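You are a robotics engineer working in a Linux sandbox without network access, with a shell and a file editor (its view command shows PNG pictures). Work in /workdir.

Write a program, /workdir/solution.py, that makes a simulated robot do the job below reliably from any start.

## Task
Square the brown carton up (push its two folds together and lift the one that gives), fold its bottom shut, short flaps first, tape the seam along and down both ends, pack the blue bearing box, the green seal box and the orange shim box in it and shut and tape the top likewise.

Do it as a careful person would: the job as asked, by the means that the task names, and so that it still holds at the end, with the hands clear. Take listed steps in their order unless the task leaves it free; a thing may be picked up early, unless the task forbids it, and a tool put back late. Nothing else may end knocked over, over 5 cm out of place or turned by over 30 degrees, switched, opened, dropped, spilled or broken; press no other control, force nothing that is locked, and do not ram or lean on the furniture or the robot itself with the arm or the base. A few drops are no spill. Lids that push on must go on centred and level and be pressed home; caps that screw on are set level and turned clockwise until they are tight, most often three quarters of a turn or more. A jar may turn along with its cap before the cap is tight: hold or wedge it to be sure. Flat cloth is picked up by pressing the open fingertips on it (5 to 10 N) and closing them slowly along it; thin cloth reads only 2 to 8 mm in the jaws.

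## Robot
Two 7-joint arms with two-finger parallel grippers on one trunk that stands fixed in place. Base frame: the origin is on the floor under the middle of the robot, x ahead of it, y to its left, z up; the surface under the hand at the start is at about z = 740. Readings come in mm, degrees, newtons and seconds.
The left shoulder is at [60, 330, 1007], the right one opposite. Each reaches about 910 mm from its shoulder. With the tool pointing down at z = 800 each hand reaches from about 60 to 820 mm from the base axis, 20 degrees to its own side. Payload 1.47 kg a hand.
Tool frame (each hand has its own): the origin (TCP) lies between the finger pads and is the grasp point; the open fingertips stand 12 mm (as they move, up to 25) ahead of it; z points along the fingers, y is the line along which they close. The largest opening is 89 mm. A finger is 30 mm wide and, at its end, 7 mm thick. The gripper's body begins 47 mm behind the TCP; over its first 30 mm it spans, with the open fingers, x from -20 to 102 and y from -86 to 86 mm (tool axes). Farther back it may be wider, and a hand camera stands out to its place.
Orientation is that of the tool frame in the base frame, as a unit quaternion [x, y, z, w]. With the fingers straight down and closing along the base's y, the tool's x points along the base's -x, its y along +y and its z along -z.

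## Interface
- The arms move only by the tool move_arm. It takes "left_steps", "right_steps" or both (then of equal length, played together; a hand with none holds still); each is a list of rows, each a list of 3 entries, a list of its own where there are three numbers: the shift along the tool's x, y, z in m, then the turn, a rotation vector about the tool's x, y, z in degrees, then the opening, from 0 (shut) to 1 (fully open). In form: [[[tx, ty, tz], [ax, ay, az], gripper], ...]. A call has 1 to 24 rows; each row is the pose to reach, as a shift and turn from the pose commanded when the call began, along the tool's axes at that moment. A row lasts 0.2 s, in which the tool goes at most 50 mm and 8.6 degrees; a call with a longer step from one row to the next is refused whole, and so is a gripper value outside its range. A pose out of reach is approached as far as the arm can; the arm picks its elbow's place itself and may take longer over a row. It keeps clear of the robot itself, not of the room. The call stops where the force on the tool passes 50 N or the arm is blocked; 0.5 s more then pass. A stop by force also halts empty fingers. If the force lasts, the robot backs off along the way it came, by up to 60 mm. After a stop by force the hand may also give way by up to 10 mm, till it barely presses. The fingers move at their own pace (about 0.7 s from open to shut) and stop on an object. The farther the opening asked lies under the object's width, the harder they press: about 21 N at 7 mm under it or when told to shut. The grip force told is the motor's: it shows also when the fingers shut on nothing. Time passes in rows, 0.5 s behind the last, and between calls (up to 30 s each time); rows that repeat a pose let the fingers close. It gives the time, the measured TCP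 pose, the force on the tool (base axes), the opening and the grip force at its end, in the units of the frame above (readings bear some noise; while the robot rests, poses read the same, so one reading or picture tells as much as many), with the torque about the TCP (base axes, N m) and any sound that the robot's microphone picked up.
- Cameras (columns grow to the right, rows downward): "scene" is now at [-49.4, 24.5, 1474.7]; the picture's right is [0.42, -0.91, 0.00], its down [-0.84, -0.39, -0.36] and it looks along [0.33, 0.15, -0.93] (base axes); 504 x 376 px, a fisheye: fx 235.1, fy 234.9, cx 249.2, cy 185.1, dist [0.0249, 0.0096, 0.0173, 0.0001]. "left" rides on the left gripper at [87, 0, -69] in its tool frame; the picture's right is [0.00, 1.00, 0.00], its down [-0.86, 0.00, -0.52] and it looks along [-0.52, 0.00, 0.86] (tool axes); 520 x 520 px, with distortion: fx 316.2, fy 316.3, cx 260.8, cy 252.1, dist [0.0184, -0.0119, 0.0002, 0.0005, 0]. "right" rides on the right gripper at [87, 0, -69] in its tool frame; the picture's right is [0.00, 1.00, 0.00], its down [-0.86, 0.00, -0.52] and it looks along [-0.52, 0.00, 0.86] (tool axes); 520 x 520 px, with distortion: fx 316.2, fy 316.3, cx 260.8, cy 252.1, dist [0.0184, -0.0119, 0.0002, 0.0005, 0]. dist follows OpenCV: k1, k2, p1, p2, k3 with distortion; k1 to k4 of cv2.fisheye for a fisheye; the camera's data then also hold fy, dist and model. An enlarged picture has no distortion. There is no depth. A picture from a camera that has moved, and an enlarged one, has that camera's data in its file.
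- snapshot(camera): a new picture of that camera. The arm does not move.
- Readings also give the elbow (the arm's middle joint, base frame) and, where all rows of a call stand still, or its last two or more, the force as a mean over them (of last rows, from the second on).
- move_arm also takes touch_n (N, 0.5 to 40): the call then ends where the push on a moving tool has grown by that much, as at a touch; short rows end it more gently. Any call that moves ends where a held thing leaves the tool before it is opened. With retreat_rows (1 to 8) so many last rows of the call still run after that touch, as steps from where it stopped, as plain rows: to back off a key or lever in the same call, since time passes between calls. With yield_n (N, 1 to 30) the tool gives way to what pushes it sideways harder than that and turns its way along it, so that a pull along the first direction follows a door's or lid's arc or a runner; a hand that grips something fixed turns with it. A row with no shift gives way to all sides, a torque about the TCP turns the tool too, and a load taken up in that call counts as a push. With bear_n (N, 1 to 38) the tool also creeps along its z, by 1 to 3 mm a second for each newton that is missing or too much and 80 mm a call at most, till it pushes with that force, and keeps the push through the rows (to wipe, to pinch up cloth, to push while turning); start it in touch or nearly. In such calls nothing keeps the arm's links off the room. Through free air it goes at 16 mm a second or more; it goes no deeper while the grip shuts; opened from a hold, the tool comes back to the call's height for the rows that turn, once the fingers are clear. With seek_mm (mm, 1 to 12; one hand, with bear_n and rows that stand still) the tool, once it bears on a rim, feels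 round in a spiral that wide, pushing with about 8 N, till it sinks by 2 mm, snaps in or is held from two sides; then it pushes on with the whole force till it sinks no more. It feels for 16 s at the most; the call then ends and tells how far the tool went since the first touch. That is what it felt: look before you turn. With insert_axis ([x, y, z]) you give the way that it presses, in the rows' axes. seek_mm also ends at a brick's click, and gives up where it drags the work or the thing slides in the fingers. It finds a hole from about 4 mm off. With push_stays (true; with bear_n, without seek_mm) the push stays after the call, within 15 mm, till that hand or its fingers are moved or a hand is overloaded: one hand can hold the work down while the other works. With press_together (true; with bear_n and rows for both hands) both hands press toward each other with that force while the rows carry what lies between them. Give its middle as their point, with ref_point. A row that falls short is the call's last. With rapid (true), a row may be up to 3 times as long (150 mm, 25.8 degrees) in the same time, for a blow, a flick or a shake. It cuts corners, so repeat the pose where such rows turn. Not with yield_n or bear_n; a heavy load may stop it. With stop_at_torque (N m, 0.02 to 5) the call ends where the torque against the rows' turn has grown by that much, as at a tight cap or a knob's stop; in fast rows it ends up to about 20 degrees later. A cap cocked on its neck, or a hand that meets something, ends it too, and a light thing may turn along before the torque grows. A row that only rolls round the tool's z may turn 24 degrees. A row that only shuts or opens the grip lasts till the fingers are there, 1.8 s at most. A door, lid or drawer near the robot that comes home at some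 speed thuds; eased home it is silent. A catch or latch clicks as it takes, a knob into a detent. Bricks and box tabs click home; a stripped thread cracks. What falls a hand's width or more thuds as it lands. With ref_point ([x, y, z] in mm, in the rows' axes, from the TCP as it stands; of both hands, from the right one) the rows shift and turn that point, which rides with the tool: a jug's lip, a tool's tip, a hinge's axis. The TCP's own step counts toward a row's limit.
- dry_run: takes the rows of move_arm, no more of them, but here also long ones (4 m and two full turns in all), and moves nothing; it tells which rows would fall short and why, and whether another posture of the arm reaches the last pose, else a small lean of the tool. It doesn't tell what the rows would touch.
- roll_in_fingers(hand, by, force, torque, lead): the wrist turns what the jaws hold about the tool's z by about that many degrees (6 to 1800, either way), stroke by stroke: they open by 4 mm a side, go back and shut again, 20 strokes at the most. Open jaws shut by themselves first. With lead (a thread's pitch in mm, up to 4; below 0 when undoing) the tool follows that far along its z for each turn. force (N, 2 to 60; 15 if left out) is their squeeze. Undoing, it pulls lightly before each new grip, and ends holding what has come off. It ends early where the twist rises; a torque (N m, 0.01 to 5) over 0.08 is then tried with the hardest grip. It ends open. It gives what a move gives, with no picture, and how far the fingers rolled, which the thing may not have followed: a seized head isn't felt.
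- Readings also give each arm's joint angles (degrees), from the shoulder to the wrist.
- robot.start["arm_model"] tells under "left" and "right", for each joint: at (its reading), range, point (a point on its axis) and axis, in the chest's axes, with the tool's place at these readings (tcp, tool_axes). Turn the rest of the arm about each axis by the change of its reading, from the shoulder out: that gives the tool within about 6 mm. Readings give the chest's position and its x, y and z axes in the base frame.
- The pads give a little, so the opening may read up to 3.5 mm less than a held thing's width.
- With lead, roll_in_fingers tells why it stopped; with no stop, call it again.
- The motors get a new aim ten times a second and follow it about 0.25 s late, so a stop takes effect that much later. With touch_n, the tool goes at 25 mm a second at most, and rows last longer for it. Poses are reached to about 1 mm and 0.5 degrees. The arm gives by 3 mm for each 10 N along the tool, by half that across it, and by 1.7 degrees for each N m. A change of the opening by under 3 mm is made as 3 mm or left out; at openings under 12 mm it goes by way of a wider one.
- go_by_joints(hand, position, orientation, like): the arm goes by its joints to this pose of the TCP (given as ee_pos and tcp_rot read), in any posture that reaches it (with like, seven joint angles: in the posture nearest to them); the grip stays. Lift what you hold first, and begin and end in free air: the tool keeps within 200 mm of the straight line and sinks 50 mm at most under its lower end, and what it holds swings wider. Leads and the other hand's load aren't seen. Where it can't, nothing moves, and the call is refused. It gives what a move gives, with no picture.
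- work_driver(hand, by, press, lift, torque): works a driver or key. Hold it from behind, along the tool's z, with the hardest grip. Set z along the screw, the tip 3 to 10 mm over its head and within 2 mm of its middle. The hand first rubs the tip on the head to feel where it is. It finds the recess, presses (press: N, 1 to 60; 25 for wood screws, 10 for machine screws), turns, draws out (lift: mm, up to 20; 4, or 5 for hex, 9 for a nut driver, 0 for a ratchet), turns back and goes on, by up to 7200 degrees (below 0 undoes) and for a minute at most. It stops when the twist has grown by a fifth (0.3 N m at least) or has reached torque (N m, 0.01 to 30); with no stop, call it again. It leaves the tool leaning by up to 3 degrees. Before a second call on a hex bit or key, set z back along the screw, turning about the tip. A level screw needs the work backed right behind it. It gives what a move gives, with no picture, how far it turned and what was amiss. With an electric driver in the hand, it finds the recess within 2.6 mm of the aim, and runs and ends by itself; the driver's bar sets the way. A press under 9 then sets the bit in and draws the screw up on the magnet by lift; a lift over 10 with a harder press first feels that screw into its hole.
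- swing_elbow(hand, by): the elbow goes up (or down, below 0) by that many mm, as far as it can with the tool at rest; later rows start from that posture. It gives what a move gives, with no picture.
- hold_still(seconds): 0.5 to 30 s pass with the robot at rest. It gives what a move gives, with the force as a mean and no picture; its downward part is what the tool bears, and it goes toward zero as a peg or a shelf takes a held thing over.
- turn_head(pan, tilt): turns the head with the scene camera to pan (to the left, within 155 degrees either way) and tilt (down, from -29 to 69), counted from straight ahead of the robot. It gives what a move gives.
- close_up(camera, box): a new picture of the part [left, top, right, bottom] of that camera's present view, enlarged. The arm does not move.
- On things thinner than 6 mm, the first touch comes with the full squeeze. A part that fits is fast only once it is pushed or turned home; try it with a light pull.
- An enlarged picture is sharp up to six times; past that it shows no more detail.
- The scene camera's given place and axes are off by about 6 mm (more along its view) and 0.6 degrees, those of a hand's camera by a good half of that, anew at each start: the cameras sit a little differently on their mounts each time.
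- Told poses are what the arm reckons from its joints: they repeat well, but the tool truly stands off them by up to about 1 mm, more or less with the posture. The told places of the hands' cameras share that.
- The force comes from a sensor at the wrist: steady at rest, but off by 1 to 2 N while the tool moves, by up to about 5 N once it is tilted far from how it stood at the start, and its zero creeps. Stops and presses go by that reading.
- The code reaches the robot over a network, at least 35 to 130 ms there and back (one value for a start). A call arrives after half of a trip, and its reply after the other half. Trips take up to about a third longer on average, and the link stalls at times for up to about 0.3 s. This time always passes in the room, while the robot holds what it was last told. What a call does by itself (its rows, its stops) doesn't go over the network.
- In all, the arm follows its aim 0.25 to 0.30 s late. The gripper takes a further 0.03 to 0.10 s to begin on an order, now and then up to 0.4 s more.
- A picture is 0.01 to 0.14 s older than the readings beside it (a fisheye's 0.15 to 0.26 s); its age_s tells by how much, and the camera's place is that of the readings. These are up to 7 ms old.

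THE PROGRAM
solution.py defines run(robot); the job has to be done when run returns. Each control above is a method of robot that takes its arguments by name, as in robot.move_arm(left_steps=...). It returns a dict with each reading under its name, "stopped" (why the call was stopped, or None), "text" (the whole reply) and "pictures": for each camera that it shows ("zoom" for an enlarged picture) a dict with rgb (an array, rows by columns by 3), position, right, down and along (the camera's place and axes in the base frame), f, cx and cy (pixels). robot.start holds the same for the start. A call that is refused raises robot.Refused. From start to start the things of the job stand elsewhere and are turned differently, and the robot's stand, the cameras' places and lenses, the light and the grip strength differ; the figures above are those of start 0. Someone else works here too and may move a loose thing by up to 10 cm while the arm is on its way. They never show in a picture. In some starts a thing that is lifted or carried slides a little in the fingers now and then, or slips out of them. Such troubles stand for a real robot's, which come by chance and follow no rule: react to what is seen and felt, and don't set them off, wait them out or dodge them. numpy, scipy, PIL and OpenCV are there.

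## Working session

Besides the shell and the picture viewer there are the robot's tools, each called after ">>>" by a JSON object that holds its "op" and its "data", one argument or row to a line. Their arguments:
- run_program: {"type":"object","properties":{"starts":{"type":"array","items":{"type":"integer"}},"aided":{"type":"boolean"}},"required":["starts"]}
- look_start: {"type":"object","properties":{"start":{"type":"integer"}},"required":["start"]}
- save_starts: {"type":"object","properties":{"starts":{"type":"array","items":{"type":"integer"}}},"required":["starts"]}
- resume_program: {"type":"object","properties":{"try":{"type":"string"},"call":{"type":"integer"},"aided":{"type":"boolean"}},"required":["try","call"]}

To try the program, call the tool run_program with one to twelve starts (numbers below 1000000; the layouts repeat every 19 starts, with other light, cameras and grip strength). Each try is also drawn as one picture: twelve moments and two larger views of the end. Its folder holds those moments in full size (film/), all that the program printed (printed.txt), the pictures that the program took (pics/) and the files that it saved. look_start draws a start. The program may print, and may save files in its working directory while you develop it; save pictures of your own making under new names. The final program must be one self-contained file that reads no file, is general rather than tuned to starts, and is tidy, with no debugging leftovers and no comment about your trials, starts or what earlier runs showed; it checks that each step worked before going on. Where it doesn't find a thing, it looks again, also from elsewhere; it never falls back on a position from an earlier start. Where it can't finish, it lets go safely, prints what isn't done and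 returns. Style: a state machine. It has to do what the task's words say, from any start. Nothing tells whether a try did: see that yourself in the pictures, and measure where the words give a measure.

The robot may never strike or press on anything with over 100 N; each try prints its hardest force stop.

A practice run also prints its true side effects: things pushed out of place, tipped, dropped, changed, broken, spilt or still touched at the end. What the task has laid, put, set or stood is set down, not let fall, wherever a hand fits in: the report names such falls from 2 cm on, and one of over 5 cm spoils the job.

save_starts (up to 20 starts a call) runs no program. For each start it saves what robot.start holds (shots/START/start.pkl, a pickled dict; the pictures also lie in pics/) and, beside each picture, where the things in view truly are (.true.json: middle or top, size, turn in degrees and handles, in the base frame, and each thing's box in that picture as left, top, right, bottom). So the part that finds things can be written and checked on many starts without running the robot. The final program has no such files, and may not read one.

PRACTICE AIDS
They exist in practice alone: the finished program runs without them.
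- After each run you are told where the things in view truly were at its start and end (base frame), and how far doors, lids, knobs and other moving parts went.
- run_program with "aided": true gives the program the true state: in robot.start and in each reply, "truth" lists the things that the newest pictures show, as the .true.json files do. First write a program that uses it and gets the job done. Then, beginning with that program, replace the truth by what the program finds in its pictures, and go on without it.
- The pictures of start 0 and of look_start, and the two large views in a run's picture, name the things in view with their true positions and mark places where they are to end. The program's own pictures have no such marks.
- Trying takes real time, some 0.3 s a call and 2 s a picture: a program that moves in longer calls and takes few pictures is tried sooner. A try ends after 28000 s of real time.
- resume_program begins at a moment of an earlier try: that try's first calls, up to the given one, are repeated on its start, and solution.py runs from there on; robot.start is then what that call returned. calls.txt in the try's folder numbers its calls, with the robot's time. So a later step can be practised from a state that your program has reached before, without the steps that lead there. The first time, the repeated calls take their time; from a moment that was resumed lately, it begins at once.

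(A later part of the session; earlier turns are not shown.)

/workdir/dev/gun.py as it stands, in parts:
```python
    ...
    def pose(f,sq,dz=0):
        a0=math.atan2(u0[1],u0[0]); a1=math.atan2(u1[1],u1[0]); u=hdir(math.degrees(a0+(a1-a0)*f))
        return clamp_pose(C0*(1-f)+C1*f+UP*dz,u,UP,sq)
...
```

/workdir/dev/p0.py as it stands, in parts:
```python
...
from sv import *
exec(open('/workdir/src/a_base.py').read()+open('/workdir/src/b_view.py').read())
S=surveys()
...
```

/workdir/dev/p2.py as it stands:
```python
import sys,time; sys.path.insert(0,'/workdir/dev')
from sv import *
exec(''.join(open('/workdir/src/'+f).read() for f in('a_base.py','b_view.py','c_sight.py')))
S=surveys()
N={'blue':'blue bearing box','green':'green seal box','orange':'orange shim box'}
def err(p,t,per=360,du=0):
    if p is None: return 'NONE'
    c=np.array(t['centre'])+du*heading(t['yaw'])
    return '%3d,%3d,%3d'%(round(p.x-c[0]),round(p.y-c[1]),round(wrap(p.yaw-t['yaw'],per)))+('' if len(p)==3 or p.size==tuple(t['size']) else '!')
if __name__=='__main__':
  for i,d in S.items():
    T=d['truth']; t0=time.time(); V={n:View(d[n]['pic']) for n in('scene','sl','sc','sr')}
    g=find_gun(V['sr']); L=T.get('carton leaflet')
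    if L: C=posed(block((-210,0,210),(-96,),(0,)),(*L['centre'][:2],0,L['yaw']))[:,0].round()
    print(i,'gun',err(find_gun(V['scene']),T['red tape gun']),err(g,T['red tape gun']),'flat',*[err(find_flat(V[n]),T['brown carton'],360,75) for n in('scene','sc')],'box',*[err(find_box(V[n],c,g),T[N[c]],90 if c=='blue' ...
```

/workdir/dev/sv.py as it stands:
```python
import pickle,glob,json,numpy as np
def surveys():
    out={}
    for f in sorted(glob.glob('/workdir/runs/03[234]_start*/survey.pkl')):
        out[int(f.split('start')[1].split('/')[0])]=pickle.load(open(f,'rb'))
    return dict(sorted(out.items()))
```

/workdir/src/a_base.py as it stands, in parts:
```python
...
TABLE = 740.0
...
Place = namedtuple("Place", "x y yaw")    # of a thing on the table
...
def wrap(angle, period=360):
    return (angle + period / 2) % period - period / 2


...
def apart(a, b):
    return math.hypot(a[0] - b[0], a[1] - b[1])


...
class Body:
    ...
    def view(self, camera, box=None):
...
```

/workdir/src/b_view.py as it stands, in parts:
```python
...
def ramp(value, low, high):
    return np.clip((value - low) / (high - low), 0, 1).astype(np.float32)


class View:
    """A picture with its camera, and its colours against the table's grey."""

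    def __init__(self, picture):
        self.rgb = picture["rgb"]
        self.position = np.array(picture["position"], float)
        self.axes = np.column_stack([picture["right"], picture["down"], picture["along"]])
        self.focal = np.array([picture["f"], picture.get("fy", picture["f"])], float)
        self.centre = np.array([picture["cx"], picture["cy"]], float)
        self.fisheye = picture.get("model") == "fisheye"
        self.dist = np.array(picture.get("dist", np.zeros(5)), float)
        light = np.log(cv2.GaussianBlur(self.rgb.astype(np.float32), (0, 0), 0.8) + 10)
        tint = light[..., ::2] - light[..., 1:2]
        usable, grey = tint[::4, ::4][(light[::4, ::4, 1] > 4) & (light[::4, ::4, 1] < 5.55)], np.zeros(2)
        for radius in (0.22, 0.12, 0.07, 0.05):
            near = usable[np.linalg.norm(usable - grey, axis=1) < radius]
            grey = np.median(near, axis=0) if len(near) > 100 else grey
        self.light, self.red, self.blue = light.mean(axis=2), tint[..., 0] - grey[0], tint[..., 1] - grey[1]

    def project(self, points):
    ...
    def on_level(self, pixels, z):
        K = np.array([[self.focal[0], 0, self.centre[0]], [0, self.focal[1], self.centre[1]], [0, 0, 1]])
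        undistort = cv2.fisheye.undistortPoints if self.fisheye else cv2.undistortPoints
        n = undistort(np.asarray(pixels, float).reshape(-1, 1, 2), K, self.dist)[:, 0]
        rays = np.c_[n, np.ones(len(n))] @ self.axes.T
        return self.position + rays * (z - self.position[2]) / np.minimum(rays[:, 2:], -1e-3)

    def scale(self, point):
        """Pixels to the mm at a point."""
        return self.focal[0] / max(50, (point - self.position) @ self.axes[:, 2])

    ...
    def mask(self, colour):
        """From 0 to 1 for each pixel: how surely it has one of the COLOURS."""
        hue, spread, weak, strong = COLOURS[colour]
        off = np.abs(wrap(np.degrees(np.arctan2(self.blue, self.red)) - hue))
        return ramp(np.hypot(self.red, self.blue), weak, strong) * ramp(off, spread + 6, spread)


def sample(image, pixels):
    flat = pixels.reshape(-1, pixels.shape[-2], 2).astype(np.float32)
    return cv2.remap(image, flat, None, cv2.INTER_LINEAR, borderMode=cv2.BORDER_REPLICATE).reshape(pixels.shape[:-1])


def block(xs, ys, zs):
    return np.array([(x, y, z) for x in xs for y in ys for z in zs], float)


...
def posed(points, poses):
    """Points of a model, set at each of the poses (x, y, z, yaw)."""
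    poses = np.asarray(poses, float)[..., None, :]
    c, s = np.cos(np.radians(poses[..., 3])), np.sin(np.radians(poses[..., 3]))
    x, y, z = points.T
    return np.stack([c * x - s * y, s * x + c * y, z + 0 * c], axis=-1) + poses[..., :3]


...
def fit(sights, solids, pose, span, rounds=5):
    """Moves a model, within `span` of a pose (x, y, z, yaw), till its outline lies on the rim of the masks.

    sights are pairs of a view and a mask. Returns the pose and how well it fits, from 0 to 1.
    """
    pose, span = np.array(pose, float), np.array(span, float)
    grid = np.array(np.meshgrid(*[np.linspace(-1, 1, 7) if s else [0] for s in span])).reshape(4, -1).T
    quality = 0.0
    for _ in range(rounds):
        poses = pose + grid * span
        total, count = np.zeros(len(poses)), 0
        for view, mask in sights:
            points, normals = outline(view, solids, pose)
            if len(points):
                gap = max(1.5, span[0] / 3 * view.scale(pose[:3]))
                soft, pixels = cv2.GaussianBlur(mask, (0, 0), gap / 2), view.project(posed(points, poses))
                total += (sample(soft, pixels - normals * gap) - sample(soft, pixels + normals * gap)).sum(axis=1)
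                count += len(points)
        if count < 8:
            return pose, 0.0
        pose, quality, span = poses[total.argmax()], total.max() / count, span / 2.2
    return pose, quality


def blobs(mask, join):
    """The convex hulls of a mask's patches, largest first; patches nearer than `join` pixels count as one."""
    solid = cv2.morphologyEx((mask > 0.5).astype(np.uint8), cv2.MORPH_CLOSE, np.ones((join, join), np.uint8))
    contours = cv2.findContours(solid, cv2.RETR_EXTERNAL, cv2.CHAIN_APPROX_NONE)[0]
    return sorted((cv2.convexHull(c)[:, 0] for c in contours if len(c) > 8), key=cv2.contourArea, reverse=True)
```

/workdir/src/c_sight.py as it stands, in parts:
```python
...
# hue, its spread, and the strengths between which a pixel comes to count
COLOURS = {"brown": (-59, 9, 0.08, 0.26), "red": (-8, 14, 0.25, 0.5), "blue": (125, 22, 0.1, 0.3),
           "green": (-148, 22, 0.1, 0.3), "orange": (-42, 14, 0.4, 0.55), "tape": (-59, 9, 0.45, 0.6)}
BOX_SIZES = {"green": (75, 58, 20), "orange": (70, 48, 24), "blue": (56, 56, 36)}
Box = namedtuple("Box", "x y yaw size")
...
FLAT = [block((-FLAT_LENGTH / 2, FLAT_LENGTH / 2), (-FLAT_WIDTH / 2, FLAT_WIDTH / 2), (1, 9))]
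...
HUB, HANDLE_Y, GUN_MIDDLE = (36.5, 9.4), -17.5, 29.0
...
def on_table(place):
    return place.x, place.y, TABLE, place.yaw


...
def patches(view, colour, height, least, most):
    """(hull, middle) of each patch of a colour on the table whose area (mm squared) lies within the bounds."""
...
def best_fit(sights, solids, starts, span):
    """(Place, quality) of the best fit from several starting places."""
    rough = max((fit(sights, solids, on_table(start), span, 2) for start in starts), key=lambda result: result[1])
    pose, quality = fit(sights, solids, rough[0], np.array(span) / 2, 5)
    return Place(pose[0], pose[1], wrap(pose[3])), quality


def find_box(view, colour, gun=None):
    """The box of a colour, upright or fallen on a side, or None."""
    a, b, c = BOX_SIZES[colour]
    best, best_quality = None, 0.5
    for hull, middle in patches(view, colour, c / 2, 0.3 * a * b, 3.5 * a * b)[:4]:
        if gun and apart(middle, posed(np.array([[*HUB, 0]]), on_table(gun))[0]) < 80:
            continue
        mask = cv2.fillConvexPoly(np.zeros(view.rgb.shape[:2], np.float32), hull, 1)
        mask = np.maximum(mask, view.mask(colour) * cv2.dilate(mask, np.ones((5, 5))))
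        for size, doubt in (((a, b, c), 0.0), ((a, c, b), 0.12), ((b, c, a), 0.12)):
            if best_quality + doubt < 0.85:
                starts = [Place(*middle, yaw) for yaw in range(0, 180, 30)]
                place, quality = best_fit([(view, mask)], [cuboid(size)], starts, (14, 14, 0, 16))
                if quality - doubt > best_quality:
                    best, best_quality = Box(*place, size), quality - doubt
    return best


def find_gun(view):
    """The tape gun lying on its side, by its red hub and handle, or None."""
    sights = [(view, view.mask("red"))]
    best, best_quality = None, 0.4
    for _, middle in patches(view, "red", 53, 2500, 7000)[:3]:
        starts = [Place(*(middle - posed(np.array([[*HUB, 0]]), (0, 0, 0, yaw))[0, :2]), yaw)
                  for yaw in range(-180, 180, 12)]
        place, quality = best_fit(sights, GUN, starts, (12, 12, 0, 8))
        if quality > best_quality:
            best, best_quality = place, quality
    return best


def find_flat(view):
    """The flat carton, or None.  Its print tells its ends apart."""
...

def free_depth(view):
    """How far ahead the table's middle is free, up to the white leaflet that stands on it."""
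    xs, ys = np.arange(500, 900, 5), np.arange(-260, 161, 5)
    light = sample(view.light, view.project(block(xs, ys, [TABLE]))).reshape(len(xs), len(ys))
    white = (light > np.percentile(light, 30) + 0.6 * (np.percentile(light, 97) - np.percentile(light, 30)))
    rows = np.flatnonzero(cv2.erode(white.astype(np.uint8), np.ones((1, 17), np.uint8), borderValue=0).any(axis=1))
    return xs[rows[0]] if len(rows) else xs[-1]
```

```bash
cd /workdir; cat dev/t12.py; cat runs/017_start14/printed.txt | cut -c1-150 | head -14; cat runs/014_start14/printed.txt | cut -c1-170 | head -8; cat runs/030_start14/printed.txt | cut -c1-130 | sed -n '14,48p' | grep -v '^  [lr]'
```

```text
from off import *
from scipy.optimize import differential_evolution as de
from multiprocessing import Pool
BOX={'g':(75,58,20),'o':(70,48,24),'b':(56,56,36)}
def kw(w): return np.interp(w,[44,48,56,58,64,89],[72,73.2,76,76.6,78.5,85.5])
def handpts(w):
    k=kw(w); L=[(sx*16,sy*(w/2+8),21) for sx in(-1,1) for sy in(-1,1)]+[(sx*7,sy*(k-d),z) for sx in(-1,1) for sy in(-1,1) for z,d in((-47,0),(-52,0),(-37,6))]
    L+=[(sx*x,sy*y,z) for sx in(-1,1) for sy in(-1,1) for x,y,z in((19,52,-50),(20,47,-130))]+[(39*cosd(a),39*sind(a),z) for a in range(0,360,30) for z in(-140,-180)]
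    L+=[(x,sy*15,z) for sy in(-1,1) for x,z in((102,-75),(88,-60),(92,-90))]+[(-54,sy*17,z) for sy in(-1,1) for z in(-80,-120)]
    return np.array(L,float)
HP={n:handpts(b[1]+6) for n,b in BOX.items()}
def rect(c,th,L,W):
    a=np.array([cosd(th),sind(th)]); b=np.array([-a[1],a[0]])
    return c+np.array([a*L/2+b*W/2,a*L/2-b*W/2,-a*L/2-b*W/2,-a*L/2+b*W/2]),np.array([a,b])
def sep(A,B):
    ax=np.vstack([A[1],B[1]]); a=A[0]@ax.T; b=B[0]@ax.T
    return np.maximum(a.min(0)-b.max(0),b.min(0)-a.max(0)).max()
def parts(v,n,sp):
    x,y,th,de_,lam,rho=v; L,W,H=BOX[n]; c,s=cosd(th),sind(th); a=np.array([c,s,0]); l=np.array([s,-c,0])
    z=a*sind(lam)-UP*cosd(lam); X=a*cosd(lam)+UP*sind(lam)
    Q=lambda w:a*(a@w)+(l*cosd(rho)+UP*sind(rho))*(l@w)+(UP*cosd(rho)-l*sind(rho))*w[2]
    R=np.array([Q(X),Q(l),Q(z)])
    tip=np.array([x,y,749+W/2*abs(sind(rho))])+a*de_+Q(UP)*(H-14+12*abs(sind(lam))); P=(tip-R[2]*21)+HP[n]@R
    P=P[P[:,2]<935]
    hm=min(110-np.abs(P[:,0]).max(),(75+np.maximum(0,P[:,2]-842)*sp-np.abs(P[:,1])).min())
    r=rect(np.array([x,y]),th,L,W); bm=min(110-np.abs(r[0][:,0]).max(),75-np.abs(r[0][:,1]).max())
    return hm,bm,r,rect(tip[:2],th,32,W+24)
def ev(v,sp):
    g,o,b=parts(v[:6],'g',sp),parts(v[6:12],'o',sp),parts(v[12:],'b',sp)
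    return min(g[0],o[0],b[0]),min(g[1],o[1],b[1],sep(g[2],o[2]),sep(g[2],b[2]),sep(o[2],b[2]),sep(b[3],g[2])+4,sep(b[3],o[2])+4,sep(o[3],g[2]),66-np.abs(b[2][0][:,0]).max())
def cost(v,sp):
    h,b=ev(v,sp); return -min(h,b)-0.05*(h+b)+0.003*np.abs(v.reshape(3,6)[:,3:]).sum()
def job(a):
    dm,lm,rm,sp,(so,sb)=a; f=lambda s,o:sorted((o+s*0,o+s*65))
    r=de(cost,[(-85,-40),(-40,40),f(1,0),(-dm,dm),(-lm,lm),(-rm,rm),(40,85),(-40,40),f(so,180),(-dm,dm),(-lm,lm),(-rm,rm),(-25,25),(-45,45),f(sb,0),(-dm*.6,dm*.6),(-lm,lm),(-rm,rm)],args=(sp,),maxiter=250,popsize=7,seed=1,tol=1e-3,polish=False,recombination=0.9)
    return a,np.round(ev(r.x,sp),1),np.round(r.x).astype(int).reshape(3,6).tolist()
if __name__=='__main__':
    for r in Pool(2).imap(job,[(20,lm,rm,sp,s) for lm,rm,sp in((.1,.1,0),(.1,12,0),(15,12,0),(.1,.1,.4),(15,.1,.4),(.1,12,.4)) for s in((1,1),(-1,1),(1,-1),(-1,-1))]): print(*r)
2 97.6 at 147 [0.4, -1.7, 4.0] [0.6, 1.4, 4.3]  S  fT=1 lB=140 lw=88 rB=144 ([403, -40, 864], -89.0, 90)
3 100.6 back [-0.5, -0.2, -0.3] [0.1, 0.1, 0.3]  S  fT=1 lB=77 lw=89 rB=78 ([402, -41, 864], -89.0, 90)
4 103.4 at 155 [-0.5, -1.8, 3.5] [0.6, 2.6, 3.1]  S  bT=1 fT=1 lB=150 lw=89 rB=152 ([403, -40, 864], -89.0, 90)
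5 106.4 back [-0.2, -0.5, -0.5] [0.1, 0.1, 0.1]  S  fT=1 lB=83 lw=89 rB=84 ([402, -41, 864], -88.0, 90)
6 109.8 at 165 [-0.4, -2.2, 2.4] [0.6, 2.3, 3.4]  S  fT=1 lB=162 lw=89 rB=163 ([402, -41, 864], -88.0, 90)
7 113.7 back [-0.5, 0.0, -0.8] [0.4, -0.2, 0.0]  S  fT=1 lB=91 lw=89 rB=92 ([401, -42, 864], -88.0, 90)
8 118.0 at 175 [0.7, -5.0, 1.8] [0.4, 5.3, 4.0]  S  fT=1 lB=172 lw=89 rB=172 ([401, -42, 864], -88.0, 90)
9 122.2 back [-0.4, -0.2, -0.3] [0.9, 0.1, -0.2]  S  fT=1 lB=98 lw=89 rB=98 ([401, -42, 864], -88.0, 90)
10 126.4 at 185 [1.1, -17.4, 4.7] [-0.8, 18.8, 7.0]  S  fT=1 lB=172 lw=88 rB=172 ([400, -42, 864], -87.0, 90)
11 130.6 back [0.0, 0.1, -0.8] [0.6, -0.1, -0.6]  S  fT=1 lB=101 lw=88 rB=102 ([400, -42, 864], -87.0, 90)
9 23.7 40 [0.5, 2.8, 2.0] [-0.1, -5.1, 1.5]  S  lw=39 ([520, -18, 742], -88.0, 0)
11 30.1 134 [-0.3, 0.8, -0.7] [-1.4, -3.1, 7.8]  S  lw=134 ([522, -58, 829], -88.0, 53)
13 36.4 (104, 15, 2) [-0.2, 2.3, -0.6] [-0.6, -1.1, 9.7]  S  lw=104 ([522, -18, 772], -88.0, 16)
14 38.4 (95, 4, 1) [0.0, 2.5, -1.6] [-0.4, -0.3, 9.4]  S  lw=96 ([522, -14, 752], -88.0, 5)
15 39.8 left off [0.0, -0.2, -0.8] [-0.1, -0.1, 9.6]  S  lw=90 ([521, -13, 742], -88.0, 0)
16 43.4 right off [-0.4, -0.5, -0.6] [0.4, 0.2, 0.2]  S  lw=84 ([521, -13, 742], -88.0, 0)
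left [ 11.  34. -20. 129. -76. -75. -28.] [265.9, 308.9, 1221.1]
right [  95.  -72.  -98.  144.   -5.   12. -133.] [135.9, -605.0, 1091.0]
  gun off [ 1.  1. -1.] psi 0.0 spin 0.9 [0.9, -0.4, -3.9] [-0.1, 0.1, 0.05] 22.0
[-48.6, 22.5, 31.0, 117.7, -71.0, -54.1, 69.5]
[-48.7, 22.2, 31.1, 117.4, -71.6, -53.6, 70.6]
  gun off [ 1.  0. -1.] psi -0.0 spin 0.6 [0.5, -0.4, -3.6] [-0.1, 0.11, 0.03] 22.0
27 (-135, -55, -40) [-135.   -54.4] [-0.3 -3.5]   c=([429, -69, 864], -59.0, 90)
28 (-116, -55, -40) [-124.4  -57.7] [-7.  -3.1]   c=([428, -68, 864], -59.0, 90)
      heard: rip
29 (-116, -25, -40) [-123.7  -28.7] [-6.1 -4.1]   
      heard: rip
30 (-116, -4, -40) [-123.4   -7.4] [-6.1 -4.2]   
      heard: rip
32 (-105, 14, -15) [-104.2   14. ] [-0.8 -2.4]   c=([429, -68, 864], -59.0, 90)
33 (-100, 9, -10) [-99.   13.3] [-1.5  5.7]   
      heard: rip, rip
      heard: rip
35 (-20, 9, 10) [-20.9  12.7] [-1.3  5. ]   
  gun off [ 2.  0. -1.] psi -1.1 spin 0.8 [0.6, -1.1, 5.0] [0.01, 0.08, 0.0] 22.0
38 202.8 let go [0.9, 0.1, -0.7] [0.9, -1.0, 5.1]   
39 206.2 away [-1.2, -0.1, -0.5] [0.3, -1.3, 5.3]   
      heard: rip, rip
      heard: rip, rip
41 (100, 9, 45) [98.8 10.5] [-0.4  1.7]   c=([428, -68, 864], -59.0, 90)
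42 (110, 10, 55) [110.2  10.5] [-0.4 -0.3]   
44 221.8 hold [-3.8, 2.4, 12.0] [0.5, 0.3, -1.0]   bT=2 c=([429, -68, 864], -59.0, 90)
      heard: rip
45 (122, -6, 58) [126.5  -7.5] [ 3.2 -3.2]   c=([430, -68, 864], -59.0, 90)
46 (116, -12, 58) [123.9 -14.9] [ 5.4 -3. ]   c=([432, -70, 864], -59.0, 90)
      heard: rip
47 (116, -60, 58) [123.4 -63. ] [ 5.  -2.8]   c=([432, -71, 864], -59.0, 90)
```

```bash
cd /workdir; cat > /tmp/g.py <<'E'
exec(open('/workdir/dev/p2.py').read().split("if __name__")[0])
ims=[]
for i,n in((11,'sc'),(1,'sc'),(8,'sr')):
    v=View(S[i][n]['pic']); ims.append(np.vstack([v.rgb,(np.dstack([v.mask('red'),v.mask('brown'),v.mask('orange')])*255).astype(np.uint8)]))
cv2.imwrite('/tmp/t.png',cv2.resize(np.hstack(ims),None,fx=.7,fy=.7)[...,::-1])
E
python3 /tmp/g.py
```

```text
(no output)
```

View /tmp/t.png

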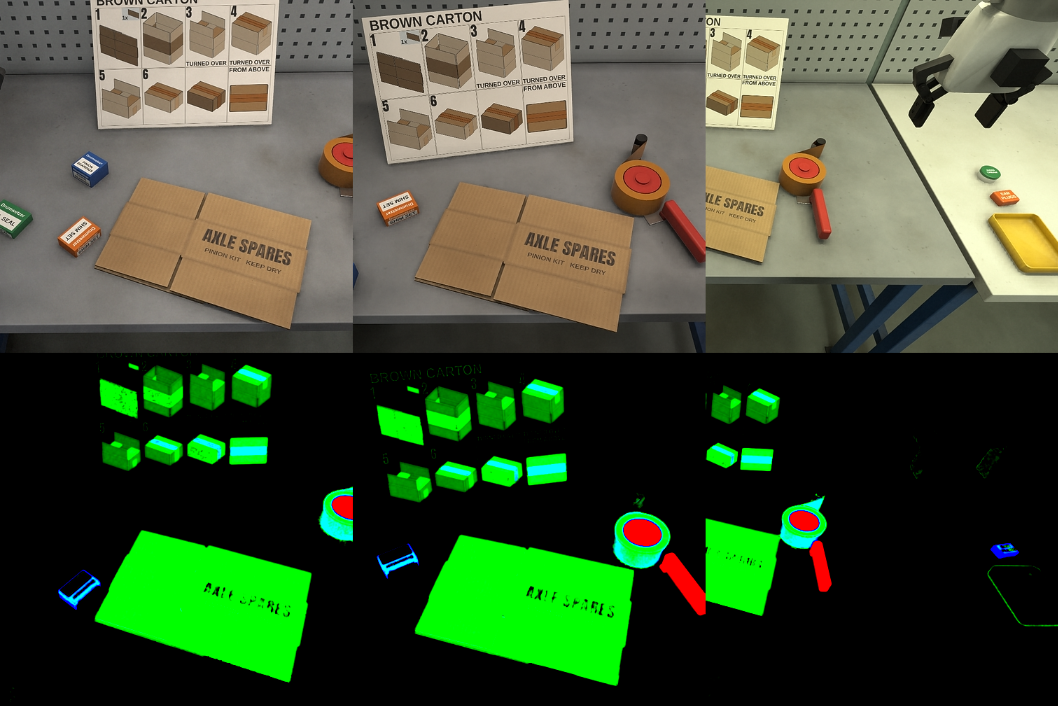

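```bash
cd /workdir; cat > /tmp/g.py <<'E'
exec(open('/workdir/dev/p2.py').read().split("if __name__")[0])
v=View(S[11]['sc']['pic'])
for h in blobs(v.mask('brown'),5)[:3]:
    g=v.on_level(h,745); print(cv2.contourArea(h),cv2.moments(g[:,:2].astype(np.float32))['m00'],g.shape)
print([m for h,m in patches(v,'brown',5,4e4,2e5)], S[11]['truth']['brown carton'])
v=View(S[11]['scene']['pic']); print([m for h,m in patches(v,'red',53,100,2e5)],[cv2.contourArea(v.on_level(h,793)[:,:2].astype(np.float32)) for h,m in patches(v,'red',53,100,2e5)])
E
python3 /tmp/g.py
```

```text
42388.5 91507.7512095645 (26, 3)
3057.0 22963.56166227629 (22, 3)
2953.0 10010.817751852795 (17, 3)
[array([ 501.31975776, -108.67308633])] {'name': 'brown carton', 'centre': [541.0, -38.0, 742.0], 'size': [220.0, 96.0, 4.0], 'yaw': -111.0, 'tilt': 0, 'foot_top_z': [740.0, 743.0]}
[array([ 559.28353885, -417.0371157 ]), array([ 698.45994913, -418.33611386])] [4290.7213882654905, 2435.266249269247]
```

```bash
cd /workdir; cat > /tmp/g.py <<'E'
exec(open('/workdir/dev/p2.py').read().split("if __name__")[0])
v=View(S[11]['sc']['pic']); si=[(v,v.mask('brown'))]
for yaw in(45,60,75,90): print(fit(si,FLAT,(501,-108,740,yaw),(45,45,0,9),2))
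print(best_fit(si,FLAT,[Place(501,-108,y) for y in range(0,180,15)],(45,45,0,9)))
print(find_flat(v))
E
python3 /tmp/g.py
```

```text
(array([ 516.        , -123.        ,  740.        ,   58.09090909]), np.float64(0.27219601997039605))
(array([ 501.        , -108.        ,  740.        ,   70.36363636]), np.float64(0.8080484642172759))
(array([ 501.        , -108.        ,  740.        ,   70.36363636]), np.float64(0.8080484642172759))
(array([ 501.        , -108.        ,  740.        ,   76.90909091]), np.float64(0.46733913421630857))
(Place(x=np.float64(500.61580493135716), y=np.float64(-107.61580493135715), yaw=np.float64(71.97520661157023)), np.float64(0.4473441741751425))
None
```

```bash
cd /workdir; python3 - <<'E'
s=open('src/b_view.py').read()
s=s.replace('''    def __init__(self, picture):
        self.rgb = picture["rgb"]''','''    def __init__(self, picture, slack=0.0):
        self.rgb = picture["rgb"]
        self.slack = slack      # how far a thing's size may seem off in it''')
s=s.replace("gap = max(1.5, span[0] / 3 * view.scale(pose[:3]))","gap = max(1.5, max(span[0] / 3, view.slack) * view.scale(pose[:3]))")
s=s.replace('''        hue, spread, weak, strong = COLOURS[colour]
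        off = np.abs(wrap(np.degrees(np.arctan2(self.blue, self.red)) - hue))
        return ramp(np.hypot(self.red, self.blue), weak, strong) * ramp(off, spread + 6, spread)''','''        hues, strengths = np.degrees(np.arctan2(self.blue, self.red)), np.hypot(self.red, self.blue)
        return np.max([ramp(strengths, weak, strong) * ramp(np.abs(wrap(hues - hue)), spread + 6, spread)
                       for hue, spread, weak, strong in COLOURS[colour]], axis=0)''')
open('src/b_view.py','w').write(s)
s=open('src/c_sight.py').read()
a=s.index('COLOURS = '); b=s.index('BOX_SIZES')
s=s[:a]+'''COLOURS = {"brown": [(-59, 9, 0.08, 0.26)], "tape": [(-59, 9, 0.45, 0.6)], "red": [(-8, 14, 0.25, 0.5)],
           "blue": [(125, 22, 0.1, 0.3)], "green": [(-148, 22, 0.1, 0.3)],
           "orange": [(-35, 9, 0.15, 0.3), (-46, 8, 0.5, 0.7)]}
'''+s[b:]
s=s.replace('patches(view, "red", 53, 2500, 7000)','patches(view, "red", 53, 1500, 7000)')
s=s.replace('''        if gun and apart(middle, posed(np.array([[*HUB, 0]]), on_table(gun))[0]) < 80:
            continue
''','''        if gun and apart(middle, gun) < 150:
            continue
''')
a=s.index('def free_depth')
s=s[:a]+'''def free_depth(view):
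    """How far ahead the table's middle is free, up to the white leaflet that stands on it."""
    xs, ys = np.arange(450, 900, 5), np.arange(-260, 161, 5)
    pixels = view.project(block(xs, ys, [TABLE])).reshape(len(xs), len(ys), 2)
    light, plain = sample(view.light, pixels), sample(np.hypot(view.red, view.blue), pixels) < 0.15
    white = plain & (light > np.percentile(light[plain], 35) + 0.22)
    rows = np.flatnonzero(cv2.erode(white.astype(np.uint8), np.ones((1, 17), np.uint8), borderValue=0).any(axis=1))
    return xs[rows[0]] if len(rows) else xs[-1]
'''
open('src/c_sight.py','w').write(s)
s=open('dev/p2.py').read()
s=s.replace("View(d[n]['pic'])","View(d[n]['pic'],5)").replace("for n in('scene','sl') for c in N],free_depth(V['scene'])","for n in('sl',) for c in N],free_depth(V['sc'])")
open('dev/p2.py','w').write(s)
E
python3 dev/p2.py
```

```text
0|gun|  7,  2, -1|  4,  1, -1|flat| 10,  4,  1|  8,  2,  1|box|  7,  6, -1|  5,  4,  1|  7,  5,  1|820|[796. 807. 818.]|1.2
1|gun| 15,  6,  0| 12,  4,  0|flat| 12,  7,  1|  9,  5,  1|box|  5,  6,  0|  7,  6,  0|  8,  8,  2|755|[708. 741. 774.]|1.4
2|gun|  6,  0,  0|  3,  0,  0|flat|  5,  0,  1|  3, -1,  1|box|  2,  1,  2|  1,  1, -1|  2,  0,  0|675|[682. 671. 660.]|1.2
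3|gun| 16, -8, -2| 13, -8, -1|flat| 21, -4,  1| 18, -5,  1|box| 17,  0,  2| 17, -1, -2| 20, -5,  0|835|[800. 811. 822.]|1.2
5|gun| 11,  4,  0|  7,  2,  0|flat| 13,  5,  1|  9,  3,  1|box|  8,  5,  0| 11,  6,  1|  7,  5, -1|850|[817. 846. 875.]|1.2
6|gun|  0, -5,  0| -4, -8,  0|flat|  0, -8,  1| -3, -9,  1|box| -4,-11,  0| -5, -9,  1| -5,-10,  1|870|[869. 876. 883.]|1.3
7|gun| 15, -2,  0| 11, -4,  0|flat| 10,  0,  2|  9, -1,  1|box|  5, -1, -1|  6,  0,  0|  6,  0,  2|895|[921. 902. 884.]|1.3
8|gun|  3,  4,  0| -1,  2,  0|flat|  4,  4,  1|  1,  2,  1|box|  1,  3, -2|  0,  3,  0|  0,  4, -2|895|[916. 901. 887.]|1.7
9|gun|  7, -1,  1|  1, -2,  0|flat|  4,  0,  0|  2, -2,  0|box| -1, -3, -2| -2, -4,  1| -2, -4,  1|775|[769. 769. 769.]|1.7
10|gun| 16,-11, -1| 12,-12, -1|flat| 19, -7,  0| 16, -8,  0|box| 16, -5,  2| 18, -7, -1| 14, -8,  0|850|[823. 823. 823.]|2.3
11|gun| -8,  6,  1|-13,  5,  0|flat|-10,  1,  1|-12,  0,  2|box|-19, -4, -1|-18, -6,  0|-16, -3,  0|845|[854. 861. 868.]|2.9
13|gun|  4, -1, -1|  1, -2, -1|flat|  6, -1,  1|  5, -3,  0|box|  8, -4,  0|  8, -2,  0|  7, -5,  0|750|[723. 752. 781.]|3.3
14|gun|-19, 18,  0|-23, 17,  0|flat|-14, 10,  1|-16,  9,  1|box|-13,  6, -1|-14,  5, -1|-14,  7,  0|695|[675. 729. 784.]|4.2
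15|gun|  4,  3,  0|  2,  2, -1|flat|  7,  6,  0|  5,  4,  0|box|  6,  6, -2|  7,  8, -1|  9,  6, -1|640|[629. 629. 629.]|2.3
16|gun|  5,  9, -1|  2,  7, -2|flat| 10,  8,  0|  8,  7,  0|box| 10,  8, -1| 12,  7,  0| 14,  6, -3|835|[818. 818. 818.]|3.1
17|gun|  2, 22,  1| -4, 18, -1|flat|  5, 13,  0|  1, 12,  0|box|  3, 10, -1|  6,  9, -1|  4, 10, -2|785|[734. 778. 822.]|1.7
18|gun|  7,  0,  0|  3, -2,  0|flat|  4,  3,  1|  4,  2,  1|box|  8,  6,  2|  5,  4,  0|  8,  1, -1|845|[734. 778. 822.]|2.0
```

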